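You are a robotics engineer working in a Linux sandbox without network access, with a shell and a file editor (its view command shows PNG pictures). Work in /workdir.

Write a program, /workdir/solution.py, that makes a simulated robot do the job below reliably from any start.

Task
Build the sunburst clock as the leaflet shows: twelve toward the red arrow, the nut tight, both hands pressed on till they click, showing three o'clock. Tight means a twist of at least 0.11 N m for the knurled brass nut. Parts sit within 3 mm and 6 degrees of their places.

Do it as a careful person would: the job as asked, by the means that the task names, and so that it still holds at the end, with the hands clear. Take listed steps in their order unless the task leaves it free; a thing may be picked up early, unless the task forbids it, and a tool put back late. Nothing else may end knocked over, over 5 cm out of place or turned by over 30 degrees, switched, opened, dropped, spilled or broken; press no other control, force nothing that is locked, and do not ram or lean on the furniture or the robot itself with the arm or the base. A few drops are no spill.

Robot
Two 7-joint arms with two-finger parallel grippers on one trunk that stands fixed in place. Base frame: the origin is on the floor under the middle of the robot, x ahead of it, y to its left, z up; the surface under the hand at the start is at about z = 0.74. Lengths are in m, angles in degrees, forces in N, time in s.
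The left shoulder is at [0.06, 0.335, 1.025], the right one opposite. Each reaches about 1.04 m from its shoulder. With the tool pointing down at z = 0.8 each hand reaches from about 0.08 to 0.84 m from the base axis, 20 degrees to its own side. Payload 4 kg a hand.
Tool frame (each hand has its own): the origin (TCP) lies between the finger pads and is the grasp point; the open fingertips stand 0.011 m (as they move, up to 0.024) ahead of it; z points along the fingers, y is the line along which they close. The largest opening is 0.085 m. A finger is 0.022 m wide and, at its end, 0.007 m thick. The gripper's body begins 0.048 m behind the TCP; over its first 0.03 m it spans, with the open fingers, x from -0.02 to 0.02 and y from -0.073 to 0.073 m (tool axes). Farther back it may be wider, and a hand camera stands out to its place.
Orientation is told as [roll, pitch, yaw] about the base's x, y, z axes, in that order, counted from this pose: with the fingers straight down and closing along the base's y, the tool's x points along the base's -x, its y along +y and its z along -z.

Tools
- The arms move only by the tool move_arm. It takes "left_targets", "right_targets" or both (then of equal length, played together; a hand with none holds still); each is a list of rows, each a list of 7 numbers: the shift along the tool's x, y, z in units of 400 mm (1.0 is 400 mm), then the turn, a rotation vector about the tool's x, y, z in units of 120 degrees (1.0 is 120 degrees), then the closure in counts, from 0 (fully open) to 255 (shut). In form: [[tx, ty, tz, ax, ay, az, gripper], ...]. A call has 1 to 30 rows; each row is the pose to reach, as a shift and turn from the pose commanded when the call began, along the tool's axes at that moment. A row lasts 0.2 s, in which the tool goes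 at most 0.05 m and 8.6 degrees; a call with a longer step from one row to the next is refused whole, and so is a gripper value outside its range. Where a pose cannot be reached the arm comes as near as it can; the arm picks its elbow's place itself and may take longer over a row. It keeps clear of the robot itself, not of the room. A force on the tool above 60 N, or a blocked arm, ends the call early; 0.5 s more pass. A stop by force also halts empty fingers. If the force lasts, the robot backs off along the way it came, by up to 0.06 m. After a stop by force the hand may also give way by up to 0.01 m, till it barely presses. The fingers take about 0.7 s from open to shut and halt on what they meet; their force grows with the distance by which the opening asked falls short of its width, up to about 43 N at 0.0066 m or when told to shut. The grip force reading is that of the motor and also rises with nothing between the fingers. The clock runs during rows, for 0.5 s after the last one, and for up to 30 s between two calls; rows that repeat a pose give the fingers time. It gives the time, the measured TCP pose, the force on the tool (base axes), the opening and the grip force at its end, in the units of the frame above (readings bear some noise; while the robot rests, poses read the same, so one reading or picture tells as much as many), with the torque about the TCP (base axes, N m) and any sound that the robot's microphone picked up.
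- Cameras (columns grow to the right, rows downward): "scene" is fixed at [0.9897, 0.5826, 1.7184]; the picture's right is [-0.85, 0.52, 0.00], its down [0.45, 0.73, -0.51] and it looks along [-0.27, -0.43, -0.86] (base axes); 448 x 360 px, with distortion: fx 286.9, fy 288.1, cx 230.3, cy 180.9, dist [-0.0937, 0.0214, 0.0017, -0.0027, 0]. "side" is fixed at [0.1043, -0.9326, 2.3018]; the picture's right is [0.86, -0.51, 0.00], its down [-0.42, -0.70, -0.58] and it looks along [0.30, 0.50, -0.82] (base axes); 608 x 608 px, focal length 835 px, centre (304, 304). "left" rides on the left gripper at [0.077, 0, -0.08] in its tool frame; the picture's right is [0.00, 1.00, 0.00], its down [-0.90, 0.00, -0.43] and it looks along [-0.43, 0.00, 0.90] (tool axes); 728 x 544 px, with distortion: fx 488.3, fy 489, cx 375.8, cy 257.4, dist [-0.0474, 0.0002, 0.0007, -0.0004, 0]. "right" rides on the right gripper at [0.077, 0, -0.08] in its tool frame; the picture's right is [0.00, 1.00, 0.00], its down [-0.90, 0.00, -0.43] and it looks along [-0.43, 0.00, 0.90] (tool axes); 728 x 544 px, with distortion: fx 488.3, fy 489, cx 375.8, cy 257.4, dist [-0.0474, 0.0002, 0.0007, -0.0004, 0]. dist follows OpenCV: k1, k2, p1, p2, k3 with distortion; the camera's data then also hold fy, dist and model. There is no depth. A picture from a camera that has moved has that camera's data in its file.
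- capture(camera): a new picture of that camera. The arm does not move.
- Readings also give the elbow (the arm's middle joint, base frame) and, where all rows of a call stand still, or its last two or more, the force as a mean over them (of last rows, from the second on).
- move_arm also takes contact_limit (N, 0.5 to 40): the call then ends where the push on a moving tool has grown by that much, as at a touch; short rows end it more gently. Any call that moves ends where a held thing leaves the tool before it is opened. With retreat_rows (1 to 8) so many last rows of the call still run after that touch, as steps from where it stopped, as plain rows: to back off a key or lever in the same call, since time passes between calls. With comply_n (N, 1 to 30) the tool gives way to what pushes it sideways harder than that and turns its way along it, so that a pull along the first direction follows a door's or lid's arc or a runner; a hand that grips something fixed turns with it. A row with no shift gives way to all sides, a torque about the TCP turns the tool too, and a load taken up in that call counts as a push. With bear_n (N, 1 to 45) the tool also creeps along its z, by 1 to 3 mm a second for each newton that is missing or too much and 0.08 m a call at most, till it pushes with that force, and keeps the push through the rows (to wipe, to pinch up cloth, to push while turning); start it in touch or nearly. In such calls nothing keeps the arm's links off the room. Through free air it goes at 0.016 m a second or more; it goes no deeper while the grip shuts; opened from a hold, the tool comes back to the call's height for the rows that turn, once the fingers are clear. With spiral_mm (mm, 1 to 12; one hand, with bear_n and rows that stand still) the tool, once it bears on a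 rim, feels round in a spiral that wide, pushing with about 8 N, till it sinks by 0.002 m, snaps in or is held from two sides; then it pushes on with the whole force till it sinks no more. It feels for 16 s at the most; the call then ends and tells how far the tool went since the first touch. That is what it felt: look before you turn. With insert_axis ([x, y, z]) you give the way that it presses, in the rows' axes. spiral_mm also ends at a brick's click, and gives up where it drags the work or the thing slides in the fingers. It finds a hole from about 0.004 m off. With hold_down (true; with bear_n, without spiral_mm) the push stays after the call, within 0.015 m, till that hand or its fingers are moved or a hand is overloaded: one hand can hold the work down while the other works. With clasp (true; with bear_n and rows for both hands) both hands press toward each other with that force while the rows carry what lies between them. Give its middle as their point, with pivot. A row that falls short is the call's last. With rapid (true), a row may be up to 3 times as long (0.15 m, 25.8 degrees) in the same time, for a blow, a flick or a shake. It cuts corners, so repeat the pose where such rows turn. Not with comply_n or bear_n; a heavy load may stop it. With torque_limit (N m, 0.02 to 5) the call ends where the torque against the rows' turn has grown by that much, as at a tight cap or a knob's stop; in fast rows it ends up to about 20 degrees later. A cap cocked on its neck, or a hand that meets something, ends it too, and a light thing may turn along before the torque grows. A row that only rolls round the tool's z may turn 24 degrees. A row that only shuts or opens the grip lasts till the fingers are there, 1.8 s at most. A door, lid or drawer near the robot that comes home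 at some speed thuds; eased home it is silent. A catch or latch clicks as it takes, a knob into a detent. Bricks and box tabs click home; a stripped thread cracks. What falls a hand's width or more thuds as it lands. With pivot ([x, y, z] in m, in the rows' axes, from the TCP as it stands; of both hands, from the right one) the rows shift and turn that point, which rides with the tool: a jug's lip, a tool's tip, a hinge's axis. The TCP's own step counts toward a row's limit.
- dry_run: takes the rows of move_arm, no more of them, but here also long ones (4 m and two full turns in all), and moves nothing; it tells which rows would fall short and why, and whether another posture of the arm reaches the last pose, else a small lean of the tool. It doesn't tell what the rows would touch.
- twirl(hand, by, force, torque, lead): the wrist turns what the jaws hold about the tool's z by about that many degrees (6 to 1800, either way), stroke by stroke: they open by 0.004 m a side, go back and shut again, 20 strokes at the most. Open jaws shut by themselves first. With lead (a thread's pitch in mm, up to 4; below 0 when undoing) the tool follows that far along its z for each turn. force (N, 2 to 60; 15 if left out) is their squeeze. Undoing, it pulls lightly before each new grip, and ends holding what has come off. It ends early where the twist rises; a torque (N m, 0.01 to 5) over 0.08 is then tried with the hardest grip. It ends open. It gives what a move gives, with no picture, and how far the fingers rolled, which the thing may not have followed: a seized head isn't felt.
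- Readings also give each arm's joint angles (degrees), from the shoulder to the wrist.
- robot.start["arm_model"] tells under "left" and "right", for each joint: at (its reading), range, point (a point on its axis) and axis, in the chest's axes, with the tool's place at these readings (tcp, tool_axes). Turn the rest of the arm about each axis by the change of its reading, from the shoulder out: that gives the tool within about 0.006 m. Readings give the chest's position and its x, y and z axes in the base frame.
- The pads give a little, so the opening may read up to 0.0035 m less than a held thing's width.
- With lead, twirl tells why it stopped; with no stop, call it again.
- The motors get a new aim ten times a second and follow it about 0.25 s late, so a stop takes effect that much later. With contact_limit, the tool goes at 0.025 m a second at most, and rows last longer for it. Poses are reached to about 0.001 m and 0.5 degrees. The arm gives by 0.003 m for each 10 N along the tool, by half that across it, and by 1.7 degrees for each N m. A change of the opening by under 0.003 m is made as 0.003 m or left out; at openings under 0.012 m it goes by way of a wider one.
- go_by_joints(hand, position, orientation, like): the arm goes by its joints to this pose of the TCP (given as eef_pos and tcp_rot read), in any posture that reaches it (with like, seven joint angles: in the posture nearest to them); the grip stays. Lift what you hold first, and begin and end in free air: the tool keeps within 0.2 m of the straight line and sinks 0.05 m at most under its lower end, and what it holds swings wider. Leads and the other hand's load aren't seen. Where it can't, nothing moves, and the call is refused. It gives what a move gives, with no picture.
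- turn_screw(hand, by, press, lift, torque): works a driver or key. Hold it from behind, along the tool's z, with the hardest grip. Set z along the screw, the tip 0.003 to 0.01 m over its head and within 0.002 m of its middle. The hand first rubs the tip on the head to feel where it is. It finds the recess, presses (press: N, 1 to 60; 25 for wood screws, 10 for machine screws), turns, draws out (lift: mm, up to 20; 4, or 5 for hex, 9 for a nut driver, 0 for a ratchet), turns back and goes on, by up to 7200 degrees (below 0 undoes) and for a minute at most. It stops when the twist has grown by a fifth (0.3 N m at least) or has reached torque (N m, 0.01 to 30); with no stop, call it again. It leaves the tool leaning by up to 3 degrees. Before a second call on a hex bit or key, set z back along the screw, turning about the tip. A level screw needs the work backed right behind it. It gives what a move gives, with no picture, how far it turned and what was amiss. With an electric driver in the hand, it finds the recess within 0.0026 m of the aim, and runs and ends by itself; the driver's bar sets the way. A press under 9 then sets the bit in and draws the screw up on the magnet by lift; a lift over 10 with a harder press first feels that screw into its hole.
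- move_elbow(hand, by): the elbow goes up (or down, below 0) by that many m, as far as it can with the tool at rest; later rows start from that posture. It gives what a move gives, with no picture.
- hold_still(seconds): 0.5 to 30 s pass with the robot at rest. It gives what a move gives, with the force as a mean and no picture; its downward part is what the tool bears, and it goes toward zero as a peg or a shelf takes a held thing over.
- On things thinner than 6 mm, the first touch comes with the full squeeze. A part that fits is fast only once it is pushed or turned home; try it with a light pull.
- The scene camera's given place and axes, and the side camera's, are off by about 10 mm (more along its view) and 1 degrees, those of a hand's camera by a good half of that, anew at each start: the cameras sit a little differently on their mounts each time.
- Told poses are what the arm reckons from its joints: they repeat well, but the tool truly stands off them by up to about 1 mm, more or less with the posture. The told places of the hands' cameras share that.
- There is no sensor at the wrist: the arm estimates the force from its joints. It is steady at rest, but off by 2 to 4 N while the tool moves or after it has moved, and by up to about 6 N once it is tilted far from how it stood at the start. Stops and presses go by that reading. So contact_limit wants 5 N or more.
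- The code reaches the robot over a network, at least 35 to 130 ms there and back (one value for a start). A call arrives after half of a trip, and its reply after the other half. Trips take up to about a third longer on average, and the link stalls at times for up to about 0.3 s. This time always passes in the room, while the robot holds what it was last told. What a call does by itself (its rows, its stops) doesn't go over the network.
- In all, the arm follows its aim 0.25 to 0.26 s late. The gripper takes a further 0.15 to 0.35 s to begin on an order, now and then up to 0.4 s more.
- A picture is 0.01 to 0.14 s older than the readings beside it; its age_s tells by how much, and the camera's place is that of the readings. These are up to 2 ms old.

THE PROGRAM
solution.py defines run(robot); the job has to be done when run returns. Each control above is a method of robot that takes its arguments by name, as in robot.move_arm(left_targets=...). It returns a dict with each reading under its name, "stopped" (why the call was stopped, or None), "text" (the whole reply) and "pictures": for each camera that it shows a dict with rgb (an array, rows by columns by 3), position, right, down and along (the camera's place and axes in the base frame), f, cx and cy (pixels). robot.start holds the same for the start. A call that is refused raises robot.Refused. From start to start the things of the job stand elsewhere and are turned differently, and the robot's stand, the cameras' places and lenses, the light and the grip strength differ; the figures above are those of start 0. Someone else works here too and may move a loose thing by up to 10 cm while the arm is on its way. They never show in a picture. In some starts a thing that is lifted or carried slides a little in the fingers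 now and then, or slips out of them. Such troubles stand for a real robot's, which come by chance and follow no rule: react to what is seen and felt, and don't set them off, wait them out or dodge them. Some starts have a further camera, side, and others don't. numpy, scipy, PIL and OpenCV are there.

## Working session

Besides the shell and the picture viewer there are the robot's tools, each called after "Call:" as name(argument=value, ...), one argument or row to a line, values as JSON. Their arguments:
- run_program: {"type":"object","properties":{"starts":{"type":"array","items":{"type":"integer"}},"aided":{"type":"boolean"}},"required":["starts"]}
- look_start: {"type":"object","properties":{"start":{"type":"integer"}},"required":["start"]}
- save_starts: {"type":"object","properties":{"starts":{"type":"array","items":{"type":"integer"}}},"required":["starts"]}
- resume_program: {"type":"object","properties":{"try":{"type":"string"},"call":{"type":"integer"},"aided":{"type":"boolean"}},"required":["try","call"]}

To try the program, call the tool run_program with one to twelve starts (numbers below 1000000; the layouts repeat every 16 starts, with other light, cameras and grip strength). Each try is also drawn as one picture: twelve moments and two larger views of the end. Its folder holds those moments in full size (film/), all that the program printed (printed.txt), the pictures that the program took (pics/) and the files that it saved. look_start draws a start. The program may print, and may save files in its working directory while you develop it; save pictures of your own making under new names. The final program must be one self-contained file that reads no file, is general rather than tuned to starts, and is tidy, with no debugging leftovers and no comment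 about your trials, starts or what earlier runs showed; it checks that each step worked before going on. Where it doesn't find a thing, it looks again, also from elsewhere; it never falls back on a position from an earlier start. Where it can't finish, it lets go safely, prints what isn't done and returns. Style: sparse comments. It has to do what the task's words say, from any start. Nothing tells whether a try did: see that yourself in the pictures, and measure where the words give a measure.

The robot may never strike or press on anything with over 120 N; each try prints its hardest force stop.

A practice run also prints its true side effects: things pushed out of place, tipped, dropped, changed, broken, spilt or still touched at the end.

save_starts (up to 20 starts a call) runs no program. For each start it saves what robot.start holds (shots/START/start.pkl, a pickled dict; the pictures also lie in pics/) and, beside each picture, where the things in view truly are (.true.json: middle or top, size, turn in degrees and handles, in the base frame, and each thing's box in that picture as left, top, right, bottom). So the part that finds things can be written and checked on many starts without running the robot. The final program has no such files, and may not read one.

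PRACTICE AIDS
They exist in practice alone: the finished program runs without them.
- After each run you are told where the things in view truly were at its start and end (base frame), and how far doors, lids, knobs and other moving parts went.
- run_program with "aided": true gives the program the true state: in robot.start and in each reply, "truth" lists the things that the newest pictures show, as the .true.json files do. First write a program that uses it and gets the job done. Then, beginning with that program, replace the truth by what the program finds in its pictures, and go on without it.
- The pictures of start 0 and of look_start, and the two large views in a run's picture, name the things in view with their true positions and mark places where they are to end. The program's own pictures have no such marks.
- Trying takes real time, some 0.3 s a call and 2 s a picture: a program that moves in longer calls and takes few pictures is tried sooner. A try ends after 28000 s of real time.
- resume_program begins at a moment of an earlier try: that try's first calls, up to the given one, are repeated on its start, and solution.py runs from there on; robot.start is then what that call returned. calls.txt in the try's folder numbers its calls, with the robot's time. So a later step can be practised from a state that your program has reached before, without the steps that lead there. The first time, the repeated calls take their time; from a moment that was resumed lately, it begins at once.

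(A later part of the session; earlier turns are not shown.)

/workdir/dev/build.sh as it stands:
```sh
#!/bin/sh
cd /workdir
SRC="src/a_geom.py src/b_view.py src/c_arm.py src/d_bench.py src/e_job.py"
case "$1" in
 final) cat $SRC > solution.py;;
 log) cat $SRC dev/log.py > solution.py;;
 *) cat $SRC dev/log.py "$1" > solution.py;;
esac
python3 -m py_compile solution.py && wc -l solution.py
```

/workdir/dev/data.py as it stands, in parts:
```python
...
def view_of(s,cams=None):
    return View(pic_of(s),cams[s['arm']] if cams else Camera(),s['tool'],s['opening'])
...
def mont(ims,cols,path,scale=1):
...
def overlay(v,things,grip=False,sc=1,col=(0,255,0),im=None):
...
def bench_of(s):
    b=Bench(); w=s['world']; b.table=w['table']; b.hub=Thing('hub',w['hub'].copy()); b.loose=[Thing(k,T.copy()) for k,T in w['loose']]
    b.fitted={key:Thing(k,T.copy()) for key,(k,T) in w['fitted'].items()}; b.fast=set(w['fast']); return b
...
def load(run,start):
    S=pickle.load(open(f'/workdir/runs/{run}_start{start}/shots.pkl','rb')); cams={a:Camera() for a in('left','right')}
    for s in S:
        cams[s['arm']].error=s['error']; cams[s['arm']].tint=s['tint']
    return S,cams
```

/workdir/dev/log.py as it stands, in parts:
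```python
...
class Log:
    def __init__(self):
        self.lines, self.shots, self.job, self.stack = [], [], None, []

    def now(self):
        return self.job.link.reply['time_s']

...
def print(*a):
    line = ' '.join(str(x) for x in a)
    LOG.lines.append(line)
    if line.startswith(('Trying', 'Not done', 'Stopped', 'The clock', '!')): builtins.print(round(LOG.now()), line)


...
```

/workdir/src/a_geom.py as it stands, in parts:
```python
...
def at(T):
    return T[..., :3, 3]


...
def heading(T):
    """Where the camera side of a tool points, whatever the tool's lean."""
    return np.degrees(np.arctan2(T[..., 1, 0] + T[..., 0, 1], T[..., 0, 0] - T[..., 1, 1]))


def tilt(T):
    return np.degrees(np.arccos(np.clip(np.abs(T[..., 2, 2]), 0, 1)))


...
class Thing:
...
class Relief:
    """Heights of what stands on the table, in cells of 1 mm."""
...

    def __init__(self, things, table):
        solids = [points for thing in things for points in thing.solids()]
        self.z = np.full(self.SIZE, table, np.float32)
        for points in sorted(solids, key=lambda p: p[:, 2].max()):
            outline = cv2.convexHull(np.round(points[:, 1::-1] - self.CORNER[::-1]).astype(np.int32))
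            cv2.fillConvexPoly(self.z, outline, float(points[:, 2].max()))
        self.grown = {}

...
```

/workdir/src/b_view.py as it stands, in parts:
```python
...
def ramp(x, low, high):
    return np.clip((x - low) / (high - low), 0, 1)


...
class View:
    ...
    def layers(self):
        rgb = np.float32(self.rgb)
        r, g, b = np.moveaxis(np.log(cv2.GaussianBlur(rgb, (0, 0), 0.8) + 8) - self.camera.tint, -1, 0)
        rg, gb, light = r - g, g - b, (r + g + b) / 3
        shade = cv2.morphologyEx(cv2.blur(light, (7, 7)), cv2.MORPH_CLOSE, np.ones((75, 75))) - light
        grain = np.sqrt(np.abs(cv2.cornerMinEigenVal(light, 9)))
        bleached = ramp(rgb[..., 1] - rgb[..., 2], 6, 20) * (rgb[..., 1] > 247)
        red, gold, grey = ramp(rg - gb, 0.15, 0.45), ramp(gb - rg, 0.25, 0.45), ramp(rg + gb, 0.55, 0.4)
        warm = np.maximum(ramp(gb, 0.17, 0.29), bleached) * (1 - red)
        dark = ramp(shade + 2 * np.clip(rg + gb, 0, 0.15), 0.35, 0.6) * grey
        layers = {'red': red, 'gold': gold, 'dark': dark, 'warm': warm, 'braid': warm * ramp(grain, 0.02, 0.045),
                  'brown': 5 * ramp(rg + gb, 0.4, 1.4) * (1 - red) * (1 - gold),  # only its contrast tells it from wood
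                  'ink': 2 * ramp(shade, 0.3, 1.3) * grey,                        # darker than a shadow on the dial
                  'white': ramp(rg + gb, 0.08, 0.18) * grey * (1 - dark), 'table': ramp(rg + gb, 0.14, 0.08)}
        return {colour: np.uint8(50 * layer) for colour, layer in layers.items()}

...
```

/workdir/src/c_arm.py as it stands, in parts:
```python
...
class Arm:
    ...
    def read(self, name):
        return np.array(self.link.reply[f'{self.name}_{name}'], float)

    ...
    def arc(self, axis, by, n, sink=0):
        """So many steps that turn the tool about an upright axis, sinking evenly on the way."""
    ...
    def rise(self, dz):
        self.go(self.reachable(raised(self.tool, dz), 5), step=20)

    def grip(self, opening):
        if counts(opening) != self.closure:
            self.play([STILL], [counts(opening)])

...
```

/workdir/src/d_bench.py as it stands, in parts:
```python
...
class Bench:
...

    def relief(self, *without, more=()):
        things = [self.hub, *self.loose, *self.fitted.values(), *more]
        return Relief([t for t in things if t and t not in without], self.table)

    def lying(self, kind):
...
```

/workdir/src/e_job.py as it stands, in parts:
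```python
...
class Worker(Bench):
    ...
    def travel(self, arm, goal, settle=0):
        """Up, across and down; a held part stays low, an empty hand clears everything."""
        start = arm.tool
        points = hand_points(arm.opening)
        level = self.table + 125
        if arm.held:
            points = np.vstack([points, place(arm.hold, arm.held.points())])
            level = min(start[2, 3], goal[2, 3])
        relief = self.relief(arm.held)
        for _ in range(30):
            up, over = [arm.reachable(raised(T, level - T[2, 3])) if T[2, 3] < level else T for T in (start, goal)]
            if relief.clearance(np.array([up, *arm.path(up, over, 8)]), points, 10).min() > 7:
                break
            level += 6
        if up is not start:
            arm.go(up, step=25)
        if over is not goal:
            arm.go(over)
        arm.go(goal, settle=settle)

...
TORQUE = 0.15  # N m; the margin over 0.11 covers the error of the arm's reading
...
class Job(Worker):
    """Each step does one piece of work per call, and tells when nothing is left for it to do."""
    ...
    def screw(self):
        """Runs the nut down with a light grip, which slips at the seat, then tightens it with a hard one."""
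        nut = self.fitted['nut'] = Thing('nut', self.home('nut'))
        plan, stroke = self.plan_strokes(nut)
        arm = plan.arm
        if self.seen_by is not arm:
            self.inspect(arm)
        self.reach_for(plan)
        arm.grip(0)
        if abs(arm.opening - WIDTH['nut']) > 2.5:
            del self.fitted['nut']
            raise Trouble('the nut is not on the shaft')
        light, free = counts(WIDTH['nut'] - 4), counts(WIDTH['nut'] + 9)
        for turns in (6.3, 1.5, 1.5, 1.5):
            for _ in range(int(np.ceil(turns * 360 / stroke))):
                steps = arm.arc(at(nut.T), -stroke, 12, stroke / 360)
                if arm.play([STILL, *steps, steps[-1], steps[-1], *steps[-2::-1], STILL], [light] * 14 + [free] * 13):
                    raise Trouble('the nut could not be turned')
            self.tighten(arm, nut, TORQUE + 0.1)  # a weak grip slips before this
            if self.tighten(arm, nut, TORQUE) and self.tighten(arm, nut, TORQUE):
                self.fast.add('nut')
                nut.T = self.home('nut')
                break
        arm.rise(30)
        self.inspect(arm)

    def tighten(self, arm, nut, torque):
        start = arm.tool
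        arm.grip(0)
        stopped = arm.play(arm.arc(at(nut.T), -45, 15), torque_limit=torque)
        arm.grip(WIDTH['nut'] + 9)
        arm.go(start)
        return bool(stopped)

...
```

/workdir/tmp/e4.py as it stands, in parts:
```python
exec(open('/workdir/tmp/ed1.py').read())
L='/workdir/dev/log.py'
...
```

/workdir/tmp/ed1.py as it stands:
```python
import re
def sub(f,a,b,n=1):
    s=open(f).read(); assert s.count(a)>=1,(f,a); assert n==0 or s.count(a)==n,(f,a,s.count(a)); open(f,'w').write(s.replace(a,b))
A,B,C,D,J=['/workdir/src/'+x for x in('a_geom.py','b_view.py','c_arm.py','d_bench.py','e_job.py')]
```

View /workdir/v/a.png

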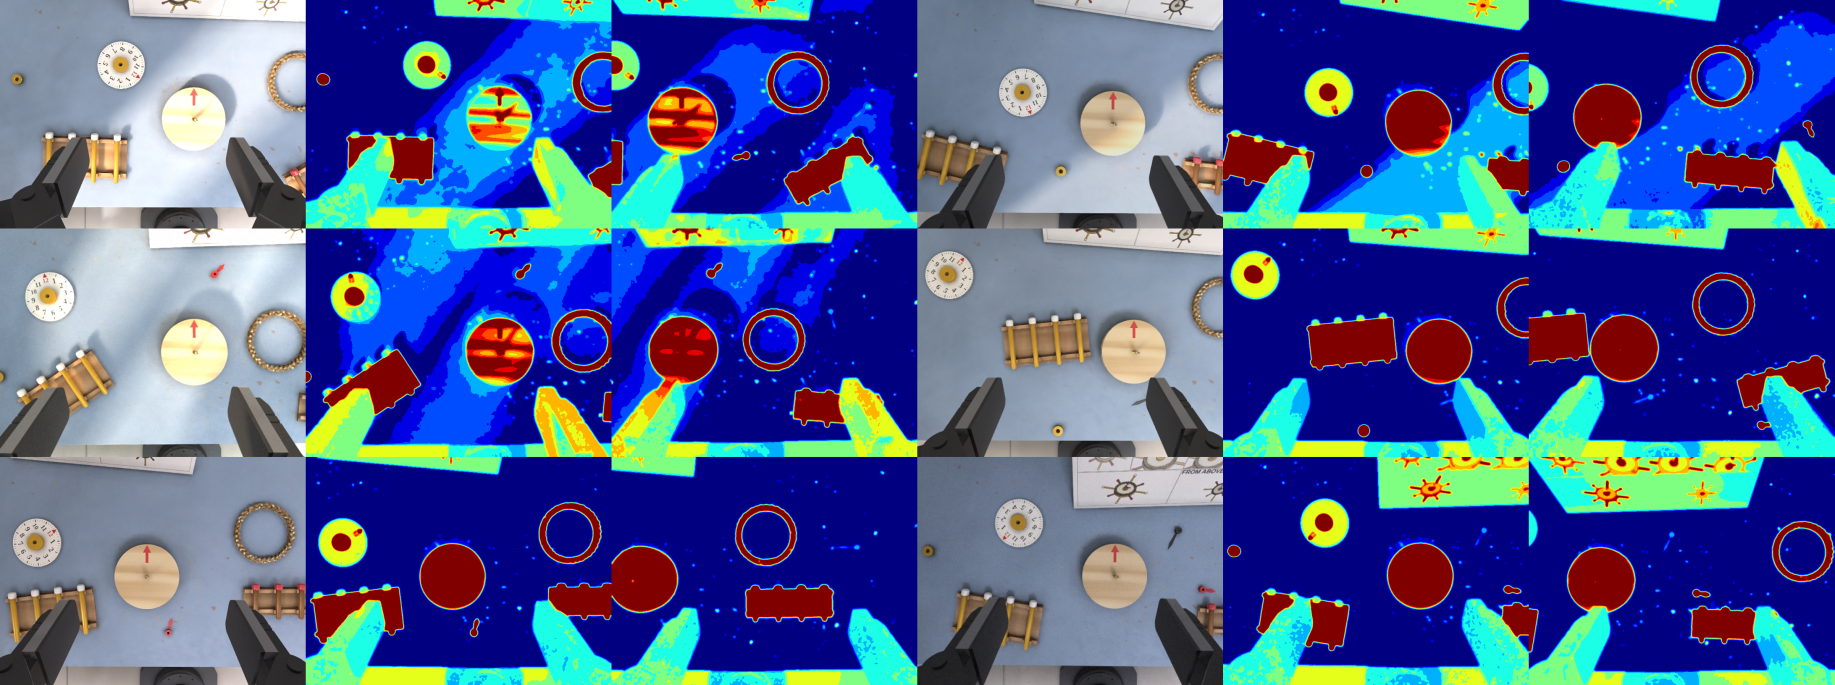

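```bash
cd /workdir; cat > tmp/e5.py <<'E'
exec(open('/workdir/tmp/ed1.py').read())
sub(B,"'table': ramp(rg + gb, 0.14, 0.08)","'table': ramp(rg + gb, 0.17, 0.11)")
sub(A,'''    def __init__(self, things, table):''','''    def __init__(self, things, ground):''')
sub(A,'''np.full(self.SIZE, table, np.float32)''','''np.full(self.SIZE, ground, np.float32)''')
sub(D,'''    def relief(self, *without, more=()):
        things = [self.hub, *self.loose, *self.fitted.values(), *more]
        return Relief([t for t in things if t and t not in without], self.table)
''','''    def relief(self, *without, more=(), ground=0):
        things = [self.hub, *self.loose, *self.fitted.values(), *more]
        return Relief([t for t in things if t and t not in without], self.table + ground)

    def backdrop(self):
        """Heights of whatever stands behind the bare table, taken to slope back as the leaflet does."""
        x = np.arange(Relief.SIZE[0], dtype=np.float32)[:, None]
        foot = (x * self.bare).max(0)
        return np.clip(1.45 * (x - foot), 0, 265) * (foot > 400)
''')
sub(J,'''        relief = self.relief(arm.held)
''','''        relief = self.relief(arm.held, ground=self.backdrop())
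''')
sub(J,'''            self.tighten(arm, nut, TORQUE + 0.1)  # a weak grip slips before this
''','''            self.tighten(arm, nut, 0.4)  # the fingers slip before this
''')
sub(J,'''arm.arc(at(nut.T), -45, 15)''','''arm.arc(at(nut.T), -30, 10)''')
E
python3 tmp/e5.py; dev/build.sh log
```

```text
1587 solution.py
```

Call:
run_program(
  starts=[117,119,130,107,110,125],
)

```text
start 117: the program ran to its end; ended at 992 s after 517 calls; force stops 0; side effects: none; picture: runs/031_start117/film.png
truly, at the start (base frame, m): long gold ray middle [0.642, 0.389, 0.758], turned -75.0 degrees; long gold ray middle [0.656, 0.339, 0.758], turned -75.0 degrees; long gold ray middle [0.67, 0.289, 0.758], turned -75.0 degrees; long gold ray middle [0.684, 0.239, 0.758], turned -75.0 degrees; short brown ray middle [0.595, -0.183, 0.758], turned -90.0 degrees; short brown ray middle [0.595, -0.235, 0.758], turned -90.0 degrees; short brown ray middle [0.595, -0.287, 0.758], turned -90.0 degrees; short brown ray middle [0.595, -0.339, 0.758], turned -90.0 degrees; clock dial middle [0.879, 0.293, 0.747], turned 153.0 degrees; plaited bezel middle [0.745, -0.258, 0.746], turned 105.0 degrees; knurled brass nut middle [0.61, 0.069, 0.744], turned -97.0 degrees; short red hand middle [0.594, 0.0, 0.744], turned 62.0 degrees; long black hand middle [0.631, -0.064, 0.744], turned -69.0 degrees; ray rest middle [0.592, -0.261, 0.749], turned -90.0 degrees; ray rest middle [0.66, 0.313, 0.749], turned -75.0 degrees; clock hub middle [0.745, 0.05, 0.778], turned -90.0 degrees
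truly, at the end (base frame, m): long gold ray middle [0.744, 0.148, 0.764], turned 3.0 degrees; long gold ray middle [0.646, 0.048, 0.765], turned 91.0 degrees; long gold ray middle [0.744, -0.051, 0.766], turned 178.0 degrees; long gold ray middle [0.844, 0.048, 0.766], turned -91.0 degrees; short brown ray middle [0.804, 0.107, 0.766], turned -45.0 degrees; short brown ray middle [0.685, -0.01, 0.765], turned 130.0 degrees; short brown ray middle [0.805, -0.011, 0.765], turned -136.0 degrees; short brown ray middle [0.686, 0.107, 0.767], turned 47.0 degrees; clock dial middle [0.745, 0.048, 0.784], turned -90.0 degrees; plaited bezel middle [0.745, 0.047, 0.784], turned -138.0 degrees; knurled brass nut middle [0.745, 0.049, 0.795], turned 149.0 degrees; short red hand middle [0.745, 0.036, 0.805], turned -91.0 degrees; long black hand middle [0.766, 0.048, 0.813], turned -92.0 degrees; ray rest middle [0.592, -0.261, 0.749], turned -90.0 degrees; ray rest middle [0.66, 0.311, 0.749], turned -75.0 degrees
992 The clock is built.

start 119: the program ran to its end; ended at 892 s after 484 calls; force stops 0; side effects: none; picture: runs/031_start119/film.png
truly, at the start (base frame, m): long gold ray middle [0.607, 0.392, 0.758], turned -99.0 degrees; long gold ray middle [0.598, 0.341, 0.758], turned -99.0 degrees; long gold ray middle [0.59, 0.289, 0.758], turned -99.0 degrees; long gold ray middle [0.582, 0.238, 0.758], turned -99.0 degrees; short brown ray middle [0.594, -0.172, 0.758], turned -92.0 degrees; short brown ray middle [0.592, -0.224, 0.758], turned -92.0 degrees; short brown ray middle [0.59, -0.276, 0.758], turned -92.0 degrees; short brown ray middle [0.588, -0.328, 0.758], turned -92.0 degrees; clock dial middle [0.815, 0.267,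 0.747], turned 46.0 degrees; plaited bezel middle [0.76, -0.41, 0.746], turned -132.0 degrees; knurled brass nut middle [0.748, 0.478, 0.744], turned 168.0 degrees; short red hand middle [0.662, -0.173, 0.744], turned -99.0 degrees; long black hand middle [0.781, -0.094, 0.744], turned 63.0 degrees; ray rest middle [0.589, -0.25, 0.749], turned -92.0 degrees; ray rest middle [0.592, 0.315, 0.749], turned -99.0 degrees; clock hub middle [0.695, 0.05, 0.778], turned -90.0 degrees
truly, at the end (base frame, m): long gold ray middle [0.697, 0.149, 0.764], turned -3.0 degrees; long gold ray middle [0.697, -0.049, 0.766], turned -178.0 degrees; long gold ray middle [0.597, 0.048, 0.765], turned 91.0 degrees; long gold ray middle [0.795, 0.051, 0.766], turned -88.0 degrees; short brown ray middle [0.638, -0.009, 0.765], turned 134.0 degrees; short brown ray middle [0.755, 0.109, 0.766], turned -44.0 degrees; short brown ray middle [0.755, -0.009, 0.765], turned -135.0 degrees; short brown ray middle [0.638, 0.109, 0.767], turned 44.0 degrees; clock dial middle [0.696, 0.05, 0.784], turned -91.0 degrees; plaited bezel middle [0.697, 0.05, 0.784], turned -153.0 degrees; knurled brass nut middle [0.696, 0.05, 0.795], turned 29.0 degrees; short red hand middle [0.696, 0.036, 0.805], turned -87.0 degrees; long black hand middle [0.717, 0.051, 0.813], turned -88.0 degrees; ray rest middle [0.59, 0.315, 0.749], turned -99.0 degrees; ray rest middle [0.589, -0.249, 0.749], turned -93.0 degrees
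892 The clock is built.

start 130: the program ran to its end; ended at 936 s after 528 calls; force stops 0; side effects: none; picture: runs/031_start130/film.png
truly, at the start (base frame, m): long gold ray middle [0.565, 0.403, 0.758], turned -57.0 degrees; long gold ray middle [0.594, 0.36, 0.758], turned -57.0 degrees; long gold ray middle [0.622, 0.316, 0.758], turned -57.0 degrees; long gold ray middle [0.65, 0.273, 0.758], turned -57.0 degrees; short brown ray middle [0.566, -0.215, 0.758], turned -95.0 degrees; short brown ray middle [0.561, -0.267, 0.758], turned -95.0 degrees; short brown ray middle [0.556, -0.318, 0.758], turned -95.0 degrees; short brown ray middle [0.552, -0.37, 0.758], turned -95.0 degrees; clock dial middle [0.822, 0.373, 0.747], turned -78.0 degrees; plaited bezel middle [0.716, -0.146, 0.746], turned 20.0 degrees; knurled brass nut middle [0.64, 0.491, 0.744], turned -169.0 degrees; short red hand middle [0.878, -0.013, 0.744], turned -45.0 degrees; long black hand middle [0.76, -0.282, 0.744], turned 106.0 degrees; ray rest middle [0.556, -0.292, 0.749], turned -95.0 degrees; ray rest middle [0.606, 0.337, 0.749], turned -57.0 degrees; clock hub middle [0.695, 0.05, 0.778], turned -90.0 degrees
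truly, at the end (base frame, m): long gold ray middle [0.596, 0.048, 0.765], turned 90.0 degrees; long gold ray middle [0.696, 0.149, 0.764], turned -2.0 degrees; long gold ray middle [0.697, -0.05, 0.766], turned -178.0 degrees; long gold ray middle [0.794, 0.049, 0.766], turned -90.0 degrees; short brown ray middle [0.756, 0.109, 0.765], turned -47.0 degrees; short brown ray middle [0.637, 0.108, 0.767], turned 43.0 degrees; short brown ray middle [0.636, -0.011, 0.765], turned 136.0 degrees; short brown ray middle [0.755, -0.011, 0.765], turned -136.0 degrees; clock dial middle [0.696, 0.049, 0.784], turned -90.0 degrees; plaited bezel middle [0.697, 0.048, 0.784], turned 49.0 degrees; knurled brass nut middle [0.695, 0.049, 0.795], turned 57.0 degrees; short red hand middle [0.695, 0.036, 0.805], turned -90.0 degrees; long black hand middle [0.716, 0.049, 0.813], turned -91.0 degrees; ray rest middle [0.555, -0.294, 0.749], turned -95.0 degrees; ray rest middle [0.606, 0.336, 0.749], turned -58.0 degrees
453 Trying again: the grip missed (dial)
749 Trying again: a part slid in the fingers (short red hand)
936 The clock is built.

start 107: the program ran to its end; ended at 738 s after 531 calls; force stops 0; side effects: none; picture: runs/031_start107/film.png
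truly, at the start (base frame, m): long gold ray middle [0.623, 0.567, 0.758], turned -74.0 degrees; long gold ray middle [0.638, 0.517, 0.758], turned -74.0 degrees; long gold ray middle [0.653, 0.467, 0.758], turned -74.0 degrees; long gold ray middle [0.667, 0.417, 0.758], turned -74.0 degrees; short brown ray middle [0.614, -0.081, 0.758], turned -98.0 degrees; short brown ray middle [0.607, -0.133, 0.758], turned -98.0 degrees; short brown ray middle [0.6, -0.184, 0.758], turned -98.0 degrees; short brown ray middle [0.593, -0.236, 0.758], turned -98.0 degrees; clock dial middle [0.874, 0.335, 0.747], turned -147.0 degrees; plaited bezel middle [0.874, -0.142, 0.746], turned 70.0 degrees; knurled brass nut middle [0.583, 0.265, 0.744], turned -58.0 degrees; short red hand middle [0.686, 0.011, 0.744], turned -106.0 degrees; long black hand middle [0.758, -0.32, 0.744], turned -126.0 degrees; ray rest middle [0.601, -0.158, 0.749], turned -98.0 degrees; ray rest middle [0.643, 0.491, 0.749], turned -74.0 degrees; clock hub middle [0.745, 0.15, 0.778], turned -90.0 degrees
truly, at the end (base frame, m): long gold ray middle [0.746, 0.248, 0.764], turned 0.0 degrees; long gold ray middle [0.742, 0.051, 0.766], turned 177.0 degrees; long gold ray middle [0.843, 0.148, 0.766], turned -90.0 degrees; long gold ray middle [0.646, 0.15, 0.765], turned 90.0 degrees; short brown ray middle [0.803, 0.09, 0.765], turned -138.0 degrees; short brown ray middle [0.686, 0.208, 0.767], turned 44.0 degrees; short brown ray middle [0.804, 0.207, 0.766], turned -49.0 degrees; short brown ray middle [0.617, -0.35, 0.747], turned -97.0 degrees; clock dial middle [0.874, 0.335, 0.747], turned -147.0 degrees; plaited bezel middle [0.874, -0.142, 0.746], turned 70.0 degrees; knurled brass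 nut middle [0.583, 0.265, 0.744], turned -58.0 degrees; short red hand middle [0.686, 0.011, 0.744], turned -106.0 degrees; long black hand middle [0.758, -0.32, 0.744], turned -126.0 degrees; ray rest middle [0.642, 0.491, 0.749], turned -73.0 degrees
380 Trying again: a part slid in the fingers (short brown rays)
732 Stopped: a step made no headway
738 Not done: short brown rays: not in place; dial: not in place; bezel: not in place; nut: not in place; short red hand: not in place; long black hand: not in place

start 110: the program ran to its end; ended at 775 s after 431 calls; force stops 0; side effects: none; picture: runs/031_start110/film.png
truly, at the start (base frame, m): long gold ray middle [0.565, 0.33, 0.758], turned -88.0 degrees; long gold ray middle [0.567, 0.278, 0.758], turned -88.0 degrees; long gold ray middle [0.568, 0.226, 0.758], turned -88.0 degrees; long gold ray middle [0.57, 0.174, 0.758], turned -88.0 degrees; short brown ray middle [0.586, -0.261, 0.758], turned -94.0 degrees; short brown ray middle [0.582, -0.313, 0.758], turned -94.0 degrees; short brown ray middle [0.579, -0.365, 0.758], turned -94.0 degrees; short brown ray middle [0.576, -0.417, 0.758], turned -94.0 degrees; clock dial middle [0.787, 0.145, 0.747], turned -120.0 degrees; plaited bezel middle [0.771, -0.273, 0.746], turned 16.0 degrees; knurled brass nut middle [0.642, 0.107, 0.744], turned 166.0 degrees; short red hand middle [0.753, -0.512, 0.744], turned -177.0 degrees; long black hand middle [0.505, -0.337, 0.744], turned -176.0 degrees; ray rest middle [0.578, -0.339, 0.749], turned -94.0 degrees; ray rest middle [0.565, 0.252, 0.749], turned -88.0 degrees; clock hub middle [0.695, -0.05, 0.778], turned -90.0 degrees
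truly, at the end (base frame, m): long gold ray middle [0.694, 0.05, 0.764], turned 3.0 degrees; long gold ray middle [0.697, -0.148, 0.766], turned -177.0 degrees; long gold ray middle [0.597, -0.05, 0.765], turned 90.0 degrees; long gold ray middle [0.795, -0.048, 0.766], turned -88.0 degrees; short brown ray middle [0.754, 0.01, 0.766], turned -45.0 degrees; short brown ray middle [0.755, -0.107, 0.765], turned -136.0 degrees; short brown ray middle [0.637, 0.009, 0.767], turned 46.0 degrees; short brown ray middle [0.637, -0.107, 0.765], turned 133.0 degrees; clock dial middle [0.696, -0.048, 0.784], turned -90.0 degrees; plaited bezel middle [0.696, -0.048, 0.784], turned 59.0 degrees; knurled brass nut middle [0.696, -0.049, 0.795], turned 64.0 degrees; short red hand middle [0.697, -0.062, 0.805], turned -87.0 degrees; long black hand middle [0.717, -0.049, 0.813], turned -90.0 degrees; ray rest middle [0.577, -0.339, 0.749], turned -94.0 degrees; ray rest middle [0.563, 0.253, 0.749], turned -88.0 degrees
774 The clock is built.

start 125: the program ran to its end; ended at 1145 s after 587 calls; force stops 0; side effects: none; picture: runs/031_start125/film.png
truly, at the start (base frame, m): long gold ray middle [0.621, 0.37, 0.758], turned -87.0 degrees; long gold ray middle [0.624, 0.318, 0.758], turned -87.0 degrees; long gold ray middle [0.627, 0.266, 0.758], turned -87.0 degrees; long gold ray middle [0.63, 0.214, 0.758], turned -87.0 degrees; short brown ray middle [0.579, -0.062, 0.758], turned -80.0 degrees; short brown ray middle [0.588, -0.113, 0.758], turned -80.0 degrees; short brown ray middle [0.597, -0.165, 0.758], turned -80.0 degrees; short brown ray middle [0.606, -0.216, 0.758], turned -80.0 degrees; clock dial middle [0.789, 0.215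, 0.747], turned 122.0 degrees; plaited bezel middle [0.788, -0.199, 0.746], turned -150.0 degrees; knurled brass nut middle [0.575, 0.469, 0.744], turned 101.0 degrees; short red hand middle [0.673, -0.463, 0.744], turned 35.0 degrees; long black hand middle [0.8, -0.358, 0.744], turned -26.0 degrees; clock hub middle [0.695, 0.05, 0.778], turned -90.0 degrees; ray rest middle [0.623, 0.292, 0.749], turned -87.0 degrees; ray rest middle [0.59, -0.14, 0.749], turned -80.0 degrees
truly, at the end (base frame, m): long gold ray middle [0.662, 0.165, 0.775], turned 26.0 degrees; long gold ray middle [0.753, -0.014, 0.778], turned -151.0 degrees; long gold ray middle [0.571, 0.002, 0.747], turned -57.0 degrees; long gold ray middle [0.795, 0.119, 0.778], turned -62.0 degrees; short brown ray middle [0.733, 0.155, 0.778], turned -18.0 degrees; short brown ray middle [0.787, 0.047, 0.777], turned -113.0 degrees; short brown ray middle [0.682, -0.005, 0.777], turned 163.0 degrees; short brown ray middle [0.628, 0.1, 0.779], turned 70.0 degrees; clock dial middle [0.706, 0.074, 0.796], turned -62.0 degrees; plaited bezel middle [0.706, 0.075, 0.796], turned -122.0 degrees; knurled brass nut middle [0.707, 0.074, 0.807], turned -19.0 degrees; short red hand middle [0.713, 0.062, 0.817], turned -62.0 degrees; long black hand middle [0.709, 0.052, 0.817], turned -66.0 degrees; ray rest middle [0.62, 0.294, 0.749], turned -86.0 degrees
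693 Trying again: a part slipped from the fingers (short red hand)
825 Trying again: a part did not stay in its place (long black hand)
911 Trying again: a part is not where it was (long black hand)
986 Trying again: a part is not where it was (long black hand)
1065 Trying again: a part is not where it was (long black hand)
1141 Stopped: a part is not where it was (long black hand)
1145 Not done: long gold rays: not in place; long gold rays: not home; long black hand: not in place
```

```bash
cd /workdir; grep -v shot runs/031_start107/log.txt | cut -c1-190 | sed -n '38,85p'; echo; grep -v shot runs/031_start125/log.txt | cut -c1-230 | tail -52
```

```text
 293 take short l c27 [ 605 -133  757] 5/0
     again True [ 1.3 -0.5  0. ] 0.2
     held [4.6 0.  0. ] 0.0
     hub [745.9 149.4] -0.8 0:-2.6 180:-2.6 -90:-1.9 90:-3.8 -45:-1.9 135:-0.9
     forces -0.1(0.2) -0.6(-0.6) 1.4(1.1)
 328 insert 45
 328 take short l c26 [ 598 -184  757] 15/15
     again True [ 1.3 -1.   0. ] 0.2
     held [0. 0. 0.] 0.0
     hub [744.5 149.4] -0.6 0:-2.6 180:-2.7 -90:-2.0 90:-3.9 -45:-1.9 135:-0.8 45:-1.8
     forces 2.4(0.7) 2.1(-0.0) 4.1(0.6)
 361 insert -135
 361 take short l c29 [ 591 -236  757] 20/5
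     again True [ 1.1 -1.3  0. ] 0.1
Trying again: a part slid in the fingers (short brown rays)
 380 put_away
      391 stopped in row 16 (left hand): the force on the tool changed by as much as was asked; the commanded pose now l []
     hub [744.4 149.6] -0.7 0:-2.5 180:-2.5 -90:-1.8 90:-3.9 -45:-1.8 135:-0.7 45:-1.7
     stock long rest[642 491 740] short rest[ 600 -161  740] dial[873 334 740] bezel[ 873 -143  740] short[ 613 -355  747] nut[584 266 740] red[690  24 740] black[ 740 -308  740] lacking []
 419 put_aside
 419 take short r c2 [ 613 -355  747] 0/0
     again True [0.4 0.3 0. ] 0.2
     held [0.4 0.  0. ] 0.0
      442 stopped in row 4 (right hand): the force on the tool changed by as much as was asked; the commanded pose now l []
 444 put_aside
 444 take short r c2 [ 615 -350  747] 0/0
     again True [0.2 0.6 0.1] -0.0
     held [0.2 0.  0. ] 0.0
      462 stopped in row 4 (right hand): the force on the tool changed by as much as was asked; the commanded pose now l []
 464 put_aside
 464 take short r c2 [ 615 -351  746] 0/0
     again True [-0.2  0.3  0.3] -0.1
     held [0.6 0.  0. ] 0.0
      481 stopped in row 4 (right hand): the force on the tool changed by as much as was asked; the commanded pose now l []
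 483 put_aside
 483 take short r c2 [ 614 -350  747] 0/0
     again True [-0.1 -0.4 -0.2] -0.1
     held [0.3 0.  0. ] 0.0
 502 put_aside
 502 take short r c2 [ 615 -350  746] 0/0
     again True [-0.6  0.3  0.5] 0.2
     held [0.4 0.  0. ] 0.0
 521 put_aside
 521 take short r c2 [ 615 -350  747] 0/0
     again True [-0.3  0.9 -0. ] 0.3
     held [0.7 0.  0. ] 0.0
      538 stopped in row 4 (right hand): the force on the tool changed by as much as was asked; the commanded pose now l []
 541 put_aside

 661 take red r c6 [ 661 -470  741] 9/9
     again True [1.1 0.  0. ] -0.1
     held [0.6 0.  0. ] 0.0
      683 stopped in row 3 (right hand): the force on the tool changed by as much as was asked; the commanded pose now l []
      693 stopped in row 3 (right hand): it sank and bears again, or is held from two sides; the commanded pose is now t ['the right tool went since the first touch: [-0.0015, -0.0039, 0.0032]', 'heard: snap']
Trying again: a part slipped from the fingers (short red hand)
      698 None ['heard: thud']
     hub [698.1  50.9] 25.3 0:1.0 90:2.4 45:2.9 -45:2.3 -135:4.6 135:4.3 bezel:1.7 dial:0.7 -90:5.1 nut:0.0 red:-0.2
     stock long rest[619 293 741] short rest[ 588 -141  741] black[ 789 -377  741] lacking ['long']
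     stock long rest[620 295 741] short rest[ 589 -146  741] long[570   2 748] black[ 789 -376  741] lacking []
 750 take black r c5 [ 789 -376  741] 9/9
     again True [ 1.2 -0.9  0. ] -0.0
     held [0. 0. 0.] 0.0
      781 stopped in row 3 (right hand): the force on the tool changed by as much as was asked; the commanded pose now l []
      792 stopped in row 3 (right hand): it sank and bears again, or is held from two sides; the commanded pose is now t ['the right tool went since the first touch: [-0.0033, -0.0002, -0.0067]']
      793 stopped in row 3 (right hand): the force on the tool changed by as much as was asked; the commanded pose now l []
      810 None ['the right tool went since the first touch: [-0.0019, -0.0058, -0.0029]']
      812 stopped in row 2 (right hand): the force on the tool changed by as much as was asked; the commanded pose now l []
      815 stopped in row 3 (right hand): it sank and bears again, or is held from two sides; the commanded pose is now t ['the right tool went since the first touch: [-0.0015, 0.0004, -0.0097]']
     hub [707.  75.] 27.1 0:1.7 90:3.8 45:3.9 -45:2.9 -135:3.7 135:4.7 bezel:1.2 dial:1.6 -90:4.1 nut:0.0 red:-1.0
Trying again: a part did not stay in its place (long black hand)
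     hub [707.4  74.8] 27.1 0:1.6 90:4.1 45:3.8 -45:3.0 -135:4.0 135:4.9 bezel:3.1 dial:1.5 -90:4.2 nut:0.0 red:-0.9
     stock long rest[619 293 741] short rest[ 588 -141  741] lacking ['long', 'black']
     stock long rest[621 294 741] short rest[ 589 -146  741] long[571   1 748] black[478 157 741] lacking []
     hub [709.2  75.5] 27.9 0:2.3 90:4.3 45:4.3 -45:3.6 -135:4.4 135:5.2 bezel:2.7 dial:1.7 -90:4.8 nut:0.0 red:-1.0
 901 take black l c3 [478 157 741] 0/0
     again False [0. 0. 0.] 0.0
     again False [0. 0. 0.] 0.0
Trying again: a part is not where it was (long black hand)
     hub [709.   75.4] 27.9 0:2.4 90:4.4 45:4.4 -45:3.8 -135:4.4 135:5.2 bezel:3.7 dial:1.5 -90:4.8 nut:0.0 red:-1.1
     stock long rest[619 293 741] short rest[ 588 -141  741] lacking ['long', 'black']
     stock long rest[621 294 741] short rest[ 589 -146  741] long[572   1 748] black[478 158 741] lacking []
 959 take black l c3 [478 158 741] 0/0
     again False [0. 0. 0.] 0.0
     again False [0. 0. 0.] 0.0
Trying again: a part is not where it was (long black hand)
     hub [709.1  75.5] 27.9 0:2.4 90:4.4 45:4.4 -45:3.8 -135:4.4 135:5.2 bezel:3.7 dial:1.5 -90:5.0 nut:0.0 red:-1.1
     stock long rest[619 293 741] short rest[ 588 -141  741] lacking ['long', 'black']
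     stock long rest[620 294 741] short rest[ 589 -146  741] long[572   1 748] black[480 162 741] lacking []
1036 take black l c3 [480 162 741] 0/0
     again False [0. 0. 0.] 0.0
     again False [0. 0. 0.] 0.0
Trying again: a part is not where it was (long black hand)
     hub [709.   75.7] 27.9 0:2.3 90:4.2 45:4.3 -45:3.7 -135:4.4 135:5.1 bezel:3.4 dial:1.5 -90:4.9 nut:0.0 red:-0.9
     stock long rest[619 293 741] short rest[ 588 -141  741] lacking ['long', 'black']
     stock long rest[621 294 741] short rest[ 589 -146  741] long[573   2 748] black[479 157 741] lacking []
1114 take black l c3 [479 157 741] 0/0
     again False [0. 0. 0.] 0.0
     again False [0. 0. 0.] 0.0
Stopped: a part is not where it was (long black hand)
Not done: long gold rays: not in place; long gold rays: not home; long black hand: not in place
peak MB 250
```

```bash
cd /workdir; awk '$2>672 && $2<705' runs/031_start125/calls.txt; grep -n -A3 "661 take red" runs/031_start125/log.txt | cut -c1-100; cat > tmp/p7.py <<'E'
exec(open('/workdir/dev/data.py').read())
S,cams=load('031',125)
ims=[]
for i,s in enumerate(S):
    if 655<s['time']<712: 
        print(i,s['tag'],s['time'],s['opening'],at(s['tool']).round(1),round(heading(s['tool'])),round(tilt(s['tool'])),at(s['world']['hub']).round(1))
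        v=view_of(s,cams); b=bench_of(s); th=[Thing(s['held'][0],s['tool']@s['held'][1])] if s['held'] else []
        ims.append(overlay(v,th))
mont(ims[:4],2,'/workdir/v/a.png',1)
E
python3 tmp/p7.py
```

```text
361 672.7 s move_arm
362 673.7 s move_arm
363 674.9 s move_arm
364 675.8 s move_arm
365 680.5 s move_arm
366 680.6 s capture
367 682.0 s move_arm
368 683.2 s move_arm
369 692.7 s move_arm
370 693.8 s move_arm
371 696.0 s move_arm
372 697.7 s move_arm
373 697.8 s capture
374 700.7 s move_arm
375 700.8 s capture
141: 661 take red r c6 [ 661 -470  741] 9/9
142-      shot 60 reach_for
143-     again True [1.1 0.  0. ] -0.1
144-      shot 61 carry
59 inspect 660.7 85.2 [ 663.5   31.8 1004.8] 31 25 [695.   50.2 779.3]
60 reach_for 668.7 50.4 [ 662.6 -473.7  843.6] 125 9 [692.7  49.1 779.3]
61 carry 680.5 14.9 [692.8  48.7 858.1] 0 9 [692.7  49.1 779.3]
62 inspect 697.7 85.2 [ 662.1   30.8 1005.4] 31 25 [692.7  49.1 779.3]
63 inspect 700.7 85.2 [ 662.5   56.  1004.1] -9 25 [698.2  50.7 779.3]
64 overview 708.5 84.8 [ 692.4  420.5 1116.3] 0 25 [698.1  50.9 779.3]
65 overview 711.2 84.8 [ 691.2  129.4 1116.9] 0 25 [698.1  50.9 779.3]
```

View /workdir/v/a.png

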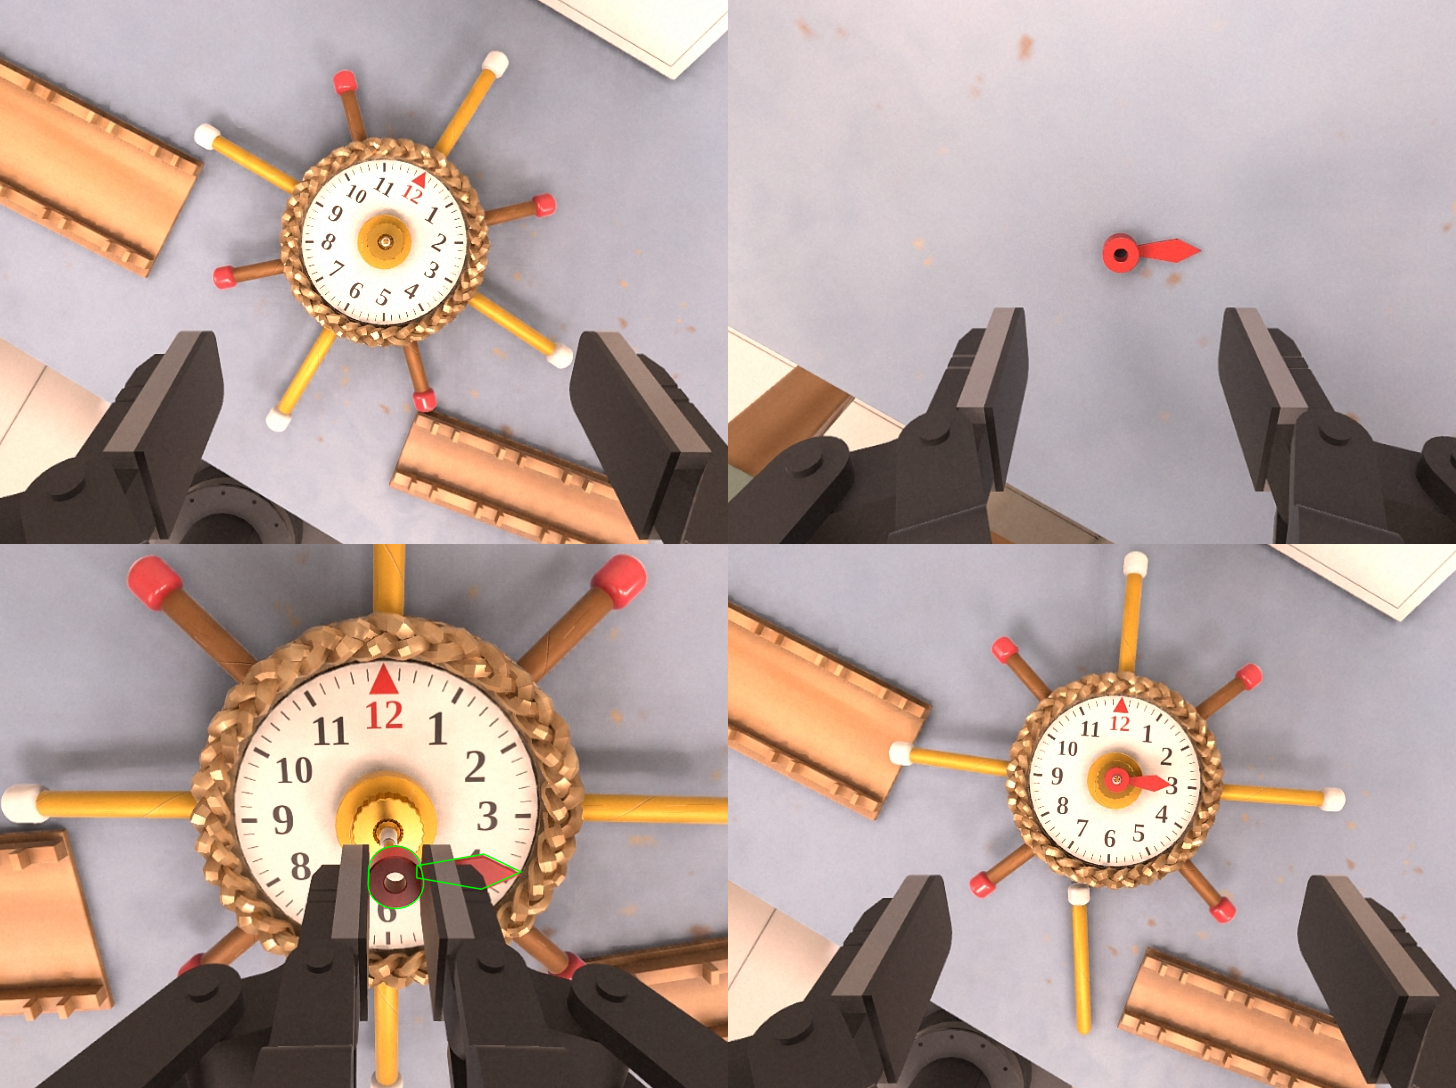

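```bash
cd /workdir; for f in runs/025_*/log.txt runs/031_*/log.txt; do grep -v shot $f | awk -v f=$(basename $(dirname $f)) '/ take /{k=$3; a=$4; t=$NF; if(k!="long"&&k!="short"&&$0!~/ 7[789][0-9]\] | 8[01][0-9]\] /) printf " |%s %s %s", k,a,t} /first touch/{match($0,/touch: \[[^]]*\]/); printf " S%s", substr($0,RSTART+7,RLENGTH-7)} BEGIN{printf "%s", f} END{print ""}' | sed 's/0\.00//g;s/, /,/g'; done
cat > tmp/x3.py <<'E'


def experiment(robot):
    print('!', robot.start['text'][-1500:].replace('\n', ' | '))
    for c in ('right', 'scene'): robot.capture(camera=c)
E
dev/build.sh tmp/x3.py; sed -i 's/    def now(self):/    def now(self):\n        if not self.job: return 0/' dev/log.py; dev/build.sh tmp/x3.py
```

```text
025_start100 |dial l 2/2 |bezel r 12/12 |nut l 0/0 |red l 0/0 |black r 18/18 |black r 18/18 S[-06,-06,-53]
025_start101 |nut l 0/0 |black r 0/0 |dial l 18/18 |bezel r 9/9 |nut l 6/6 |red l 9/9 |black r 15/15 S[-05,-16,-64]
025_start103 |dial l 9/9 |bezel r 0/0 |bezel r 0/0 |nut l 0/0 |red r 9/9 S[-31,29,-0.0143] |black r 12/12 S[-42,2,-7]
025_start104 |red r 0/0 |dial l 12/12 |bezel r 0/0 |nut l 4/4 |red r 9/9 |black r 9/9 S[14,05,-01]
025_start105 |dial l 6/6 |dial l 4/4 |bezel r 0/0 |nut l 12/12 |red l 0/0 |black r 9/9 S[02,-05,-59]
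025_start111 |nut l 0/0 |dial l 4/4 |bezel r 0/0 |nut l 4/4 |red l 4/4 |black r 4/4
025_start112 |black r 0/0 |dial l 18/18 |bezel r 0/0 |nut l 4/4 |red r 4/4 |black r 4/4
025_start114 |bezel r 0/0 |dial l 9/9 |bezel r 0/0 |nut l 0/0 |red l 30/30 S[-05,0.0,-1] |black r 9/9 S[-04,-08,-6] |black l 0/0
025_start129
031_start107
031_start110 |dial l 9/9 |bezel r 0/0 |nut r 4/4 |red r 4/4 S[-01,-08,-63] |black r 0/0 S[-04,-14,-52]
031_start117 |nut l 0/0 |black r 0/0 |dial l 18/18 |bezel r 9/9 |nut l 9/9 S[-08,02,-55] |red l 9/9 S[-08,07,-64] |black r 15/15
031_start119 |dial l 9/9 |bezel r 0/0 |nut l 0/0 S[-05,-05,-49] |red r 9/9 S[-1,02,-66] |black r 15/15 |black r 9/9 S[02,-02,-08]
031_start125 |dial l 6/6 |bezel r 0/0 |nut l 0/0 |red r 9/9 S[-15,-39,32] |black r 9/9 S[-33,-02,-67] S[-19,-58,-29] S[-15,04,-97] |black l 0/0 |black l 0/0 |black l 0/0 |black l 0/0
031_start130 |bezel r 0/0 |dial l 9/9 |dial l 4/4 |bezel r 0/0 |nut l 0/0 |red r 30/30 |red r 9/9 |black r 12/12 S[-27,-07,-03]
1592 solution.py
1593 solution.py
```

Call:
resume_program(
  try="031_start125",
  call=369,
)

```text
start 125: the program ran to its end; ended at 693 s after 2 calls; force stops 0; side effects: ck hub is still touched; picture: runs/032_start125/film.png
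truly, at the start (base frame, m): long gold ray middle [0.621, 0.37, 0.758], turned -87.0 degrees; long gold ray middle [0.624, 0.318, 0.758], turned -87.0 degrees; long gold ray middle [0.627, 0.266, 0.758], turned -87.0 degrees; long gold ray middle [0.63, 0.214, 0.758], turned -87.0 degrees; short brown ray middle [0.579, -0.062, 0.758], turned -80.0 degrees; short brown ray middle [0.588, -0.113, 0.758], turned -80.0 degrees; short brown ray middle [0.597, -0.165, 0.758], turned -80.0 degrees; short brown ray middle [0.606, -0.216, 0.758], turned -80.0 degrees; clock dial middle [0.789, 0.215, 0.747], turned 122.0 degrees; plaited bezel middle [0.788, -0.199, 0.746], turned -150.0 degrees; knurled brass nut middle [0.575, 0.469, 0.744], turned 101.0 degrees; short red hand middle [0.673, -0.463, 0.744], turned 35.0 degrees; long black hand middle [0.8, -0.358, 0.744], turned -26.0 degrees; clock hub middle [0.695, 0.05, 0.778], turned -90.0 degrees; ray rest middle [0.623, 0.292, 0.749], turned -87.0 degrees; ray rest middle [0.59, -0.14, 0.749], turned -80.0 degrees
truly, at the end (base frame, m): long gold ray middle [0.694, 0.149, 0.771], turned 1.0 degrees; long gold ray middle [0.692, -0.052, 0.762], turned 177.0 degrees; long gold ray middle [0.595, 0.048, 0.766], turned 92.0 degrees; long gold ray middle [0.793, 0.047, 0.768], turned -91.0 degrees; short brown ray middle [0.754, 0.107, 0.771], turned -47.0 degrees; short brown ray middle [0.753, -0.01, 0.764], turned -139.0 degrees; short brown ray middle [0.635, -0.01, 0.763], turned 133.0 degrees; short brown ray middle [0.635, 0.107, 0.771], turned 45.0 degrees; clock dial middle [0.694, 0.048, 0.786], turned -89.0 degrees; plaited bezel middle [0.694, 0.049, 0.786], turned -149.0 degrees; knurled brass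 nut middle [0.694, 0.047, 0.797], turned -46.0 degrees; short red hand middle [0.694, 0.033, 0.805], turned -89.0 degrees; long black hand middle [0.8, -0.358, 0.744], turned -26.0 degrees; clock hub middle [0.694, 0.048, 0.78], turned -90.0 degrees; ray rest middle [0.589, -0.141, 0.749], turned -80.0 degrees; ray rest middle [0.62, 0.294, 0.749], turned -86.0 degrees
0 ! time_s: 692.7 | left_eef_pos: [0.4, 0.5203, 1.0198] | left_tcp_rot: [0.1, -0.1, -155.2] | left_contact_force: [-1.2, -0.8, -0.9] | left_mean force: [-1.04, -0.98, -1.01] | left_moment: [0.05, -0.1, 0.11] | left_opening: 0.0848 | left_grasp_force: 0.0 | left_joint angles: [-17.9, 12.9, 14.5, 97.0, -3.5, 70.6, 8.4] | left_elbow: [0.149, 0.3651, 1.435] | right_eef_pos: [0.6899, 0.0452, 0.835] | right_tcp_rot: [-1.0, 9.6, -178.6] | right_contact_force: [1.4, 4.3, -1.8] | right_mean force: [1.22, 1.35, 6.14] | right_moment: [-0.18, -0.05, 0.03] | right_opening: 0.0036 | right_grasp_force: 33.0 | right_joint angles: [33.5, 64.1, 3.9, 38.4, 0.5, 68.7, -30.8] | right_elbow: [0.3791, -0.125, 1.208] | right joints allow a turn about the tool's z of: [160.0, -220.0] | the right tool went since the first touch: [-0.0015, -0.0039, 0.0032] | chest position: [0.0001, 0.0002, 1.0247] | chest axes: [[1.0, 0.0, 0.0], [0.0, 1.0, -0.0001], [0.0, 0.0001, 1.0]] | heard: snap | stopped in row 3 (right hand): it sank and bears again, or is held from two sides; the commanded pose is now the measured one
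```

```bash
cd /workdir; cat > tmp/x3.py <<'E'


def experiment(robot):
    job = Job(robot); arm = job.arms[1]; arm.closure = 255
    def say(w): print('!', w, at(arm.tool).round(1), arm.opening, arm.read('contact_force'), arm.read('grasp_force'), job.link.reply['stopped']); robot.capture(camera='right')
    say('start')
    arm.grip(arm.opening + 9); say('open')
    arm.rise(45); say('risen')
E
dev/build.sh tmp/x3.py; cat runs/031_start125/printed.txt | head -3; ls runs/031_start125/film
```

```text
1596 solution.py
693 Trying again: a part slipped from the fingers (short red hand)
825 Trying again: a part did not stay in its place (long black hand)
911 Trying again: a part is not where it was (long black hand)
00_0s.png
01_40s.png
02_74s.png
03_124s.png
04_178s.png
05_248s.png
06_394s.png
07_549s.png
08_730s.png
09_859s.png
10_1004s.png
11_1145s.png
```

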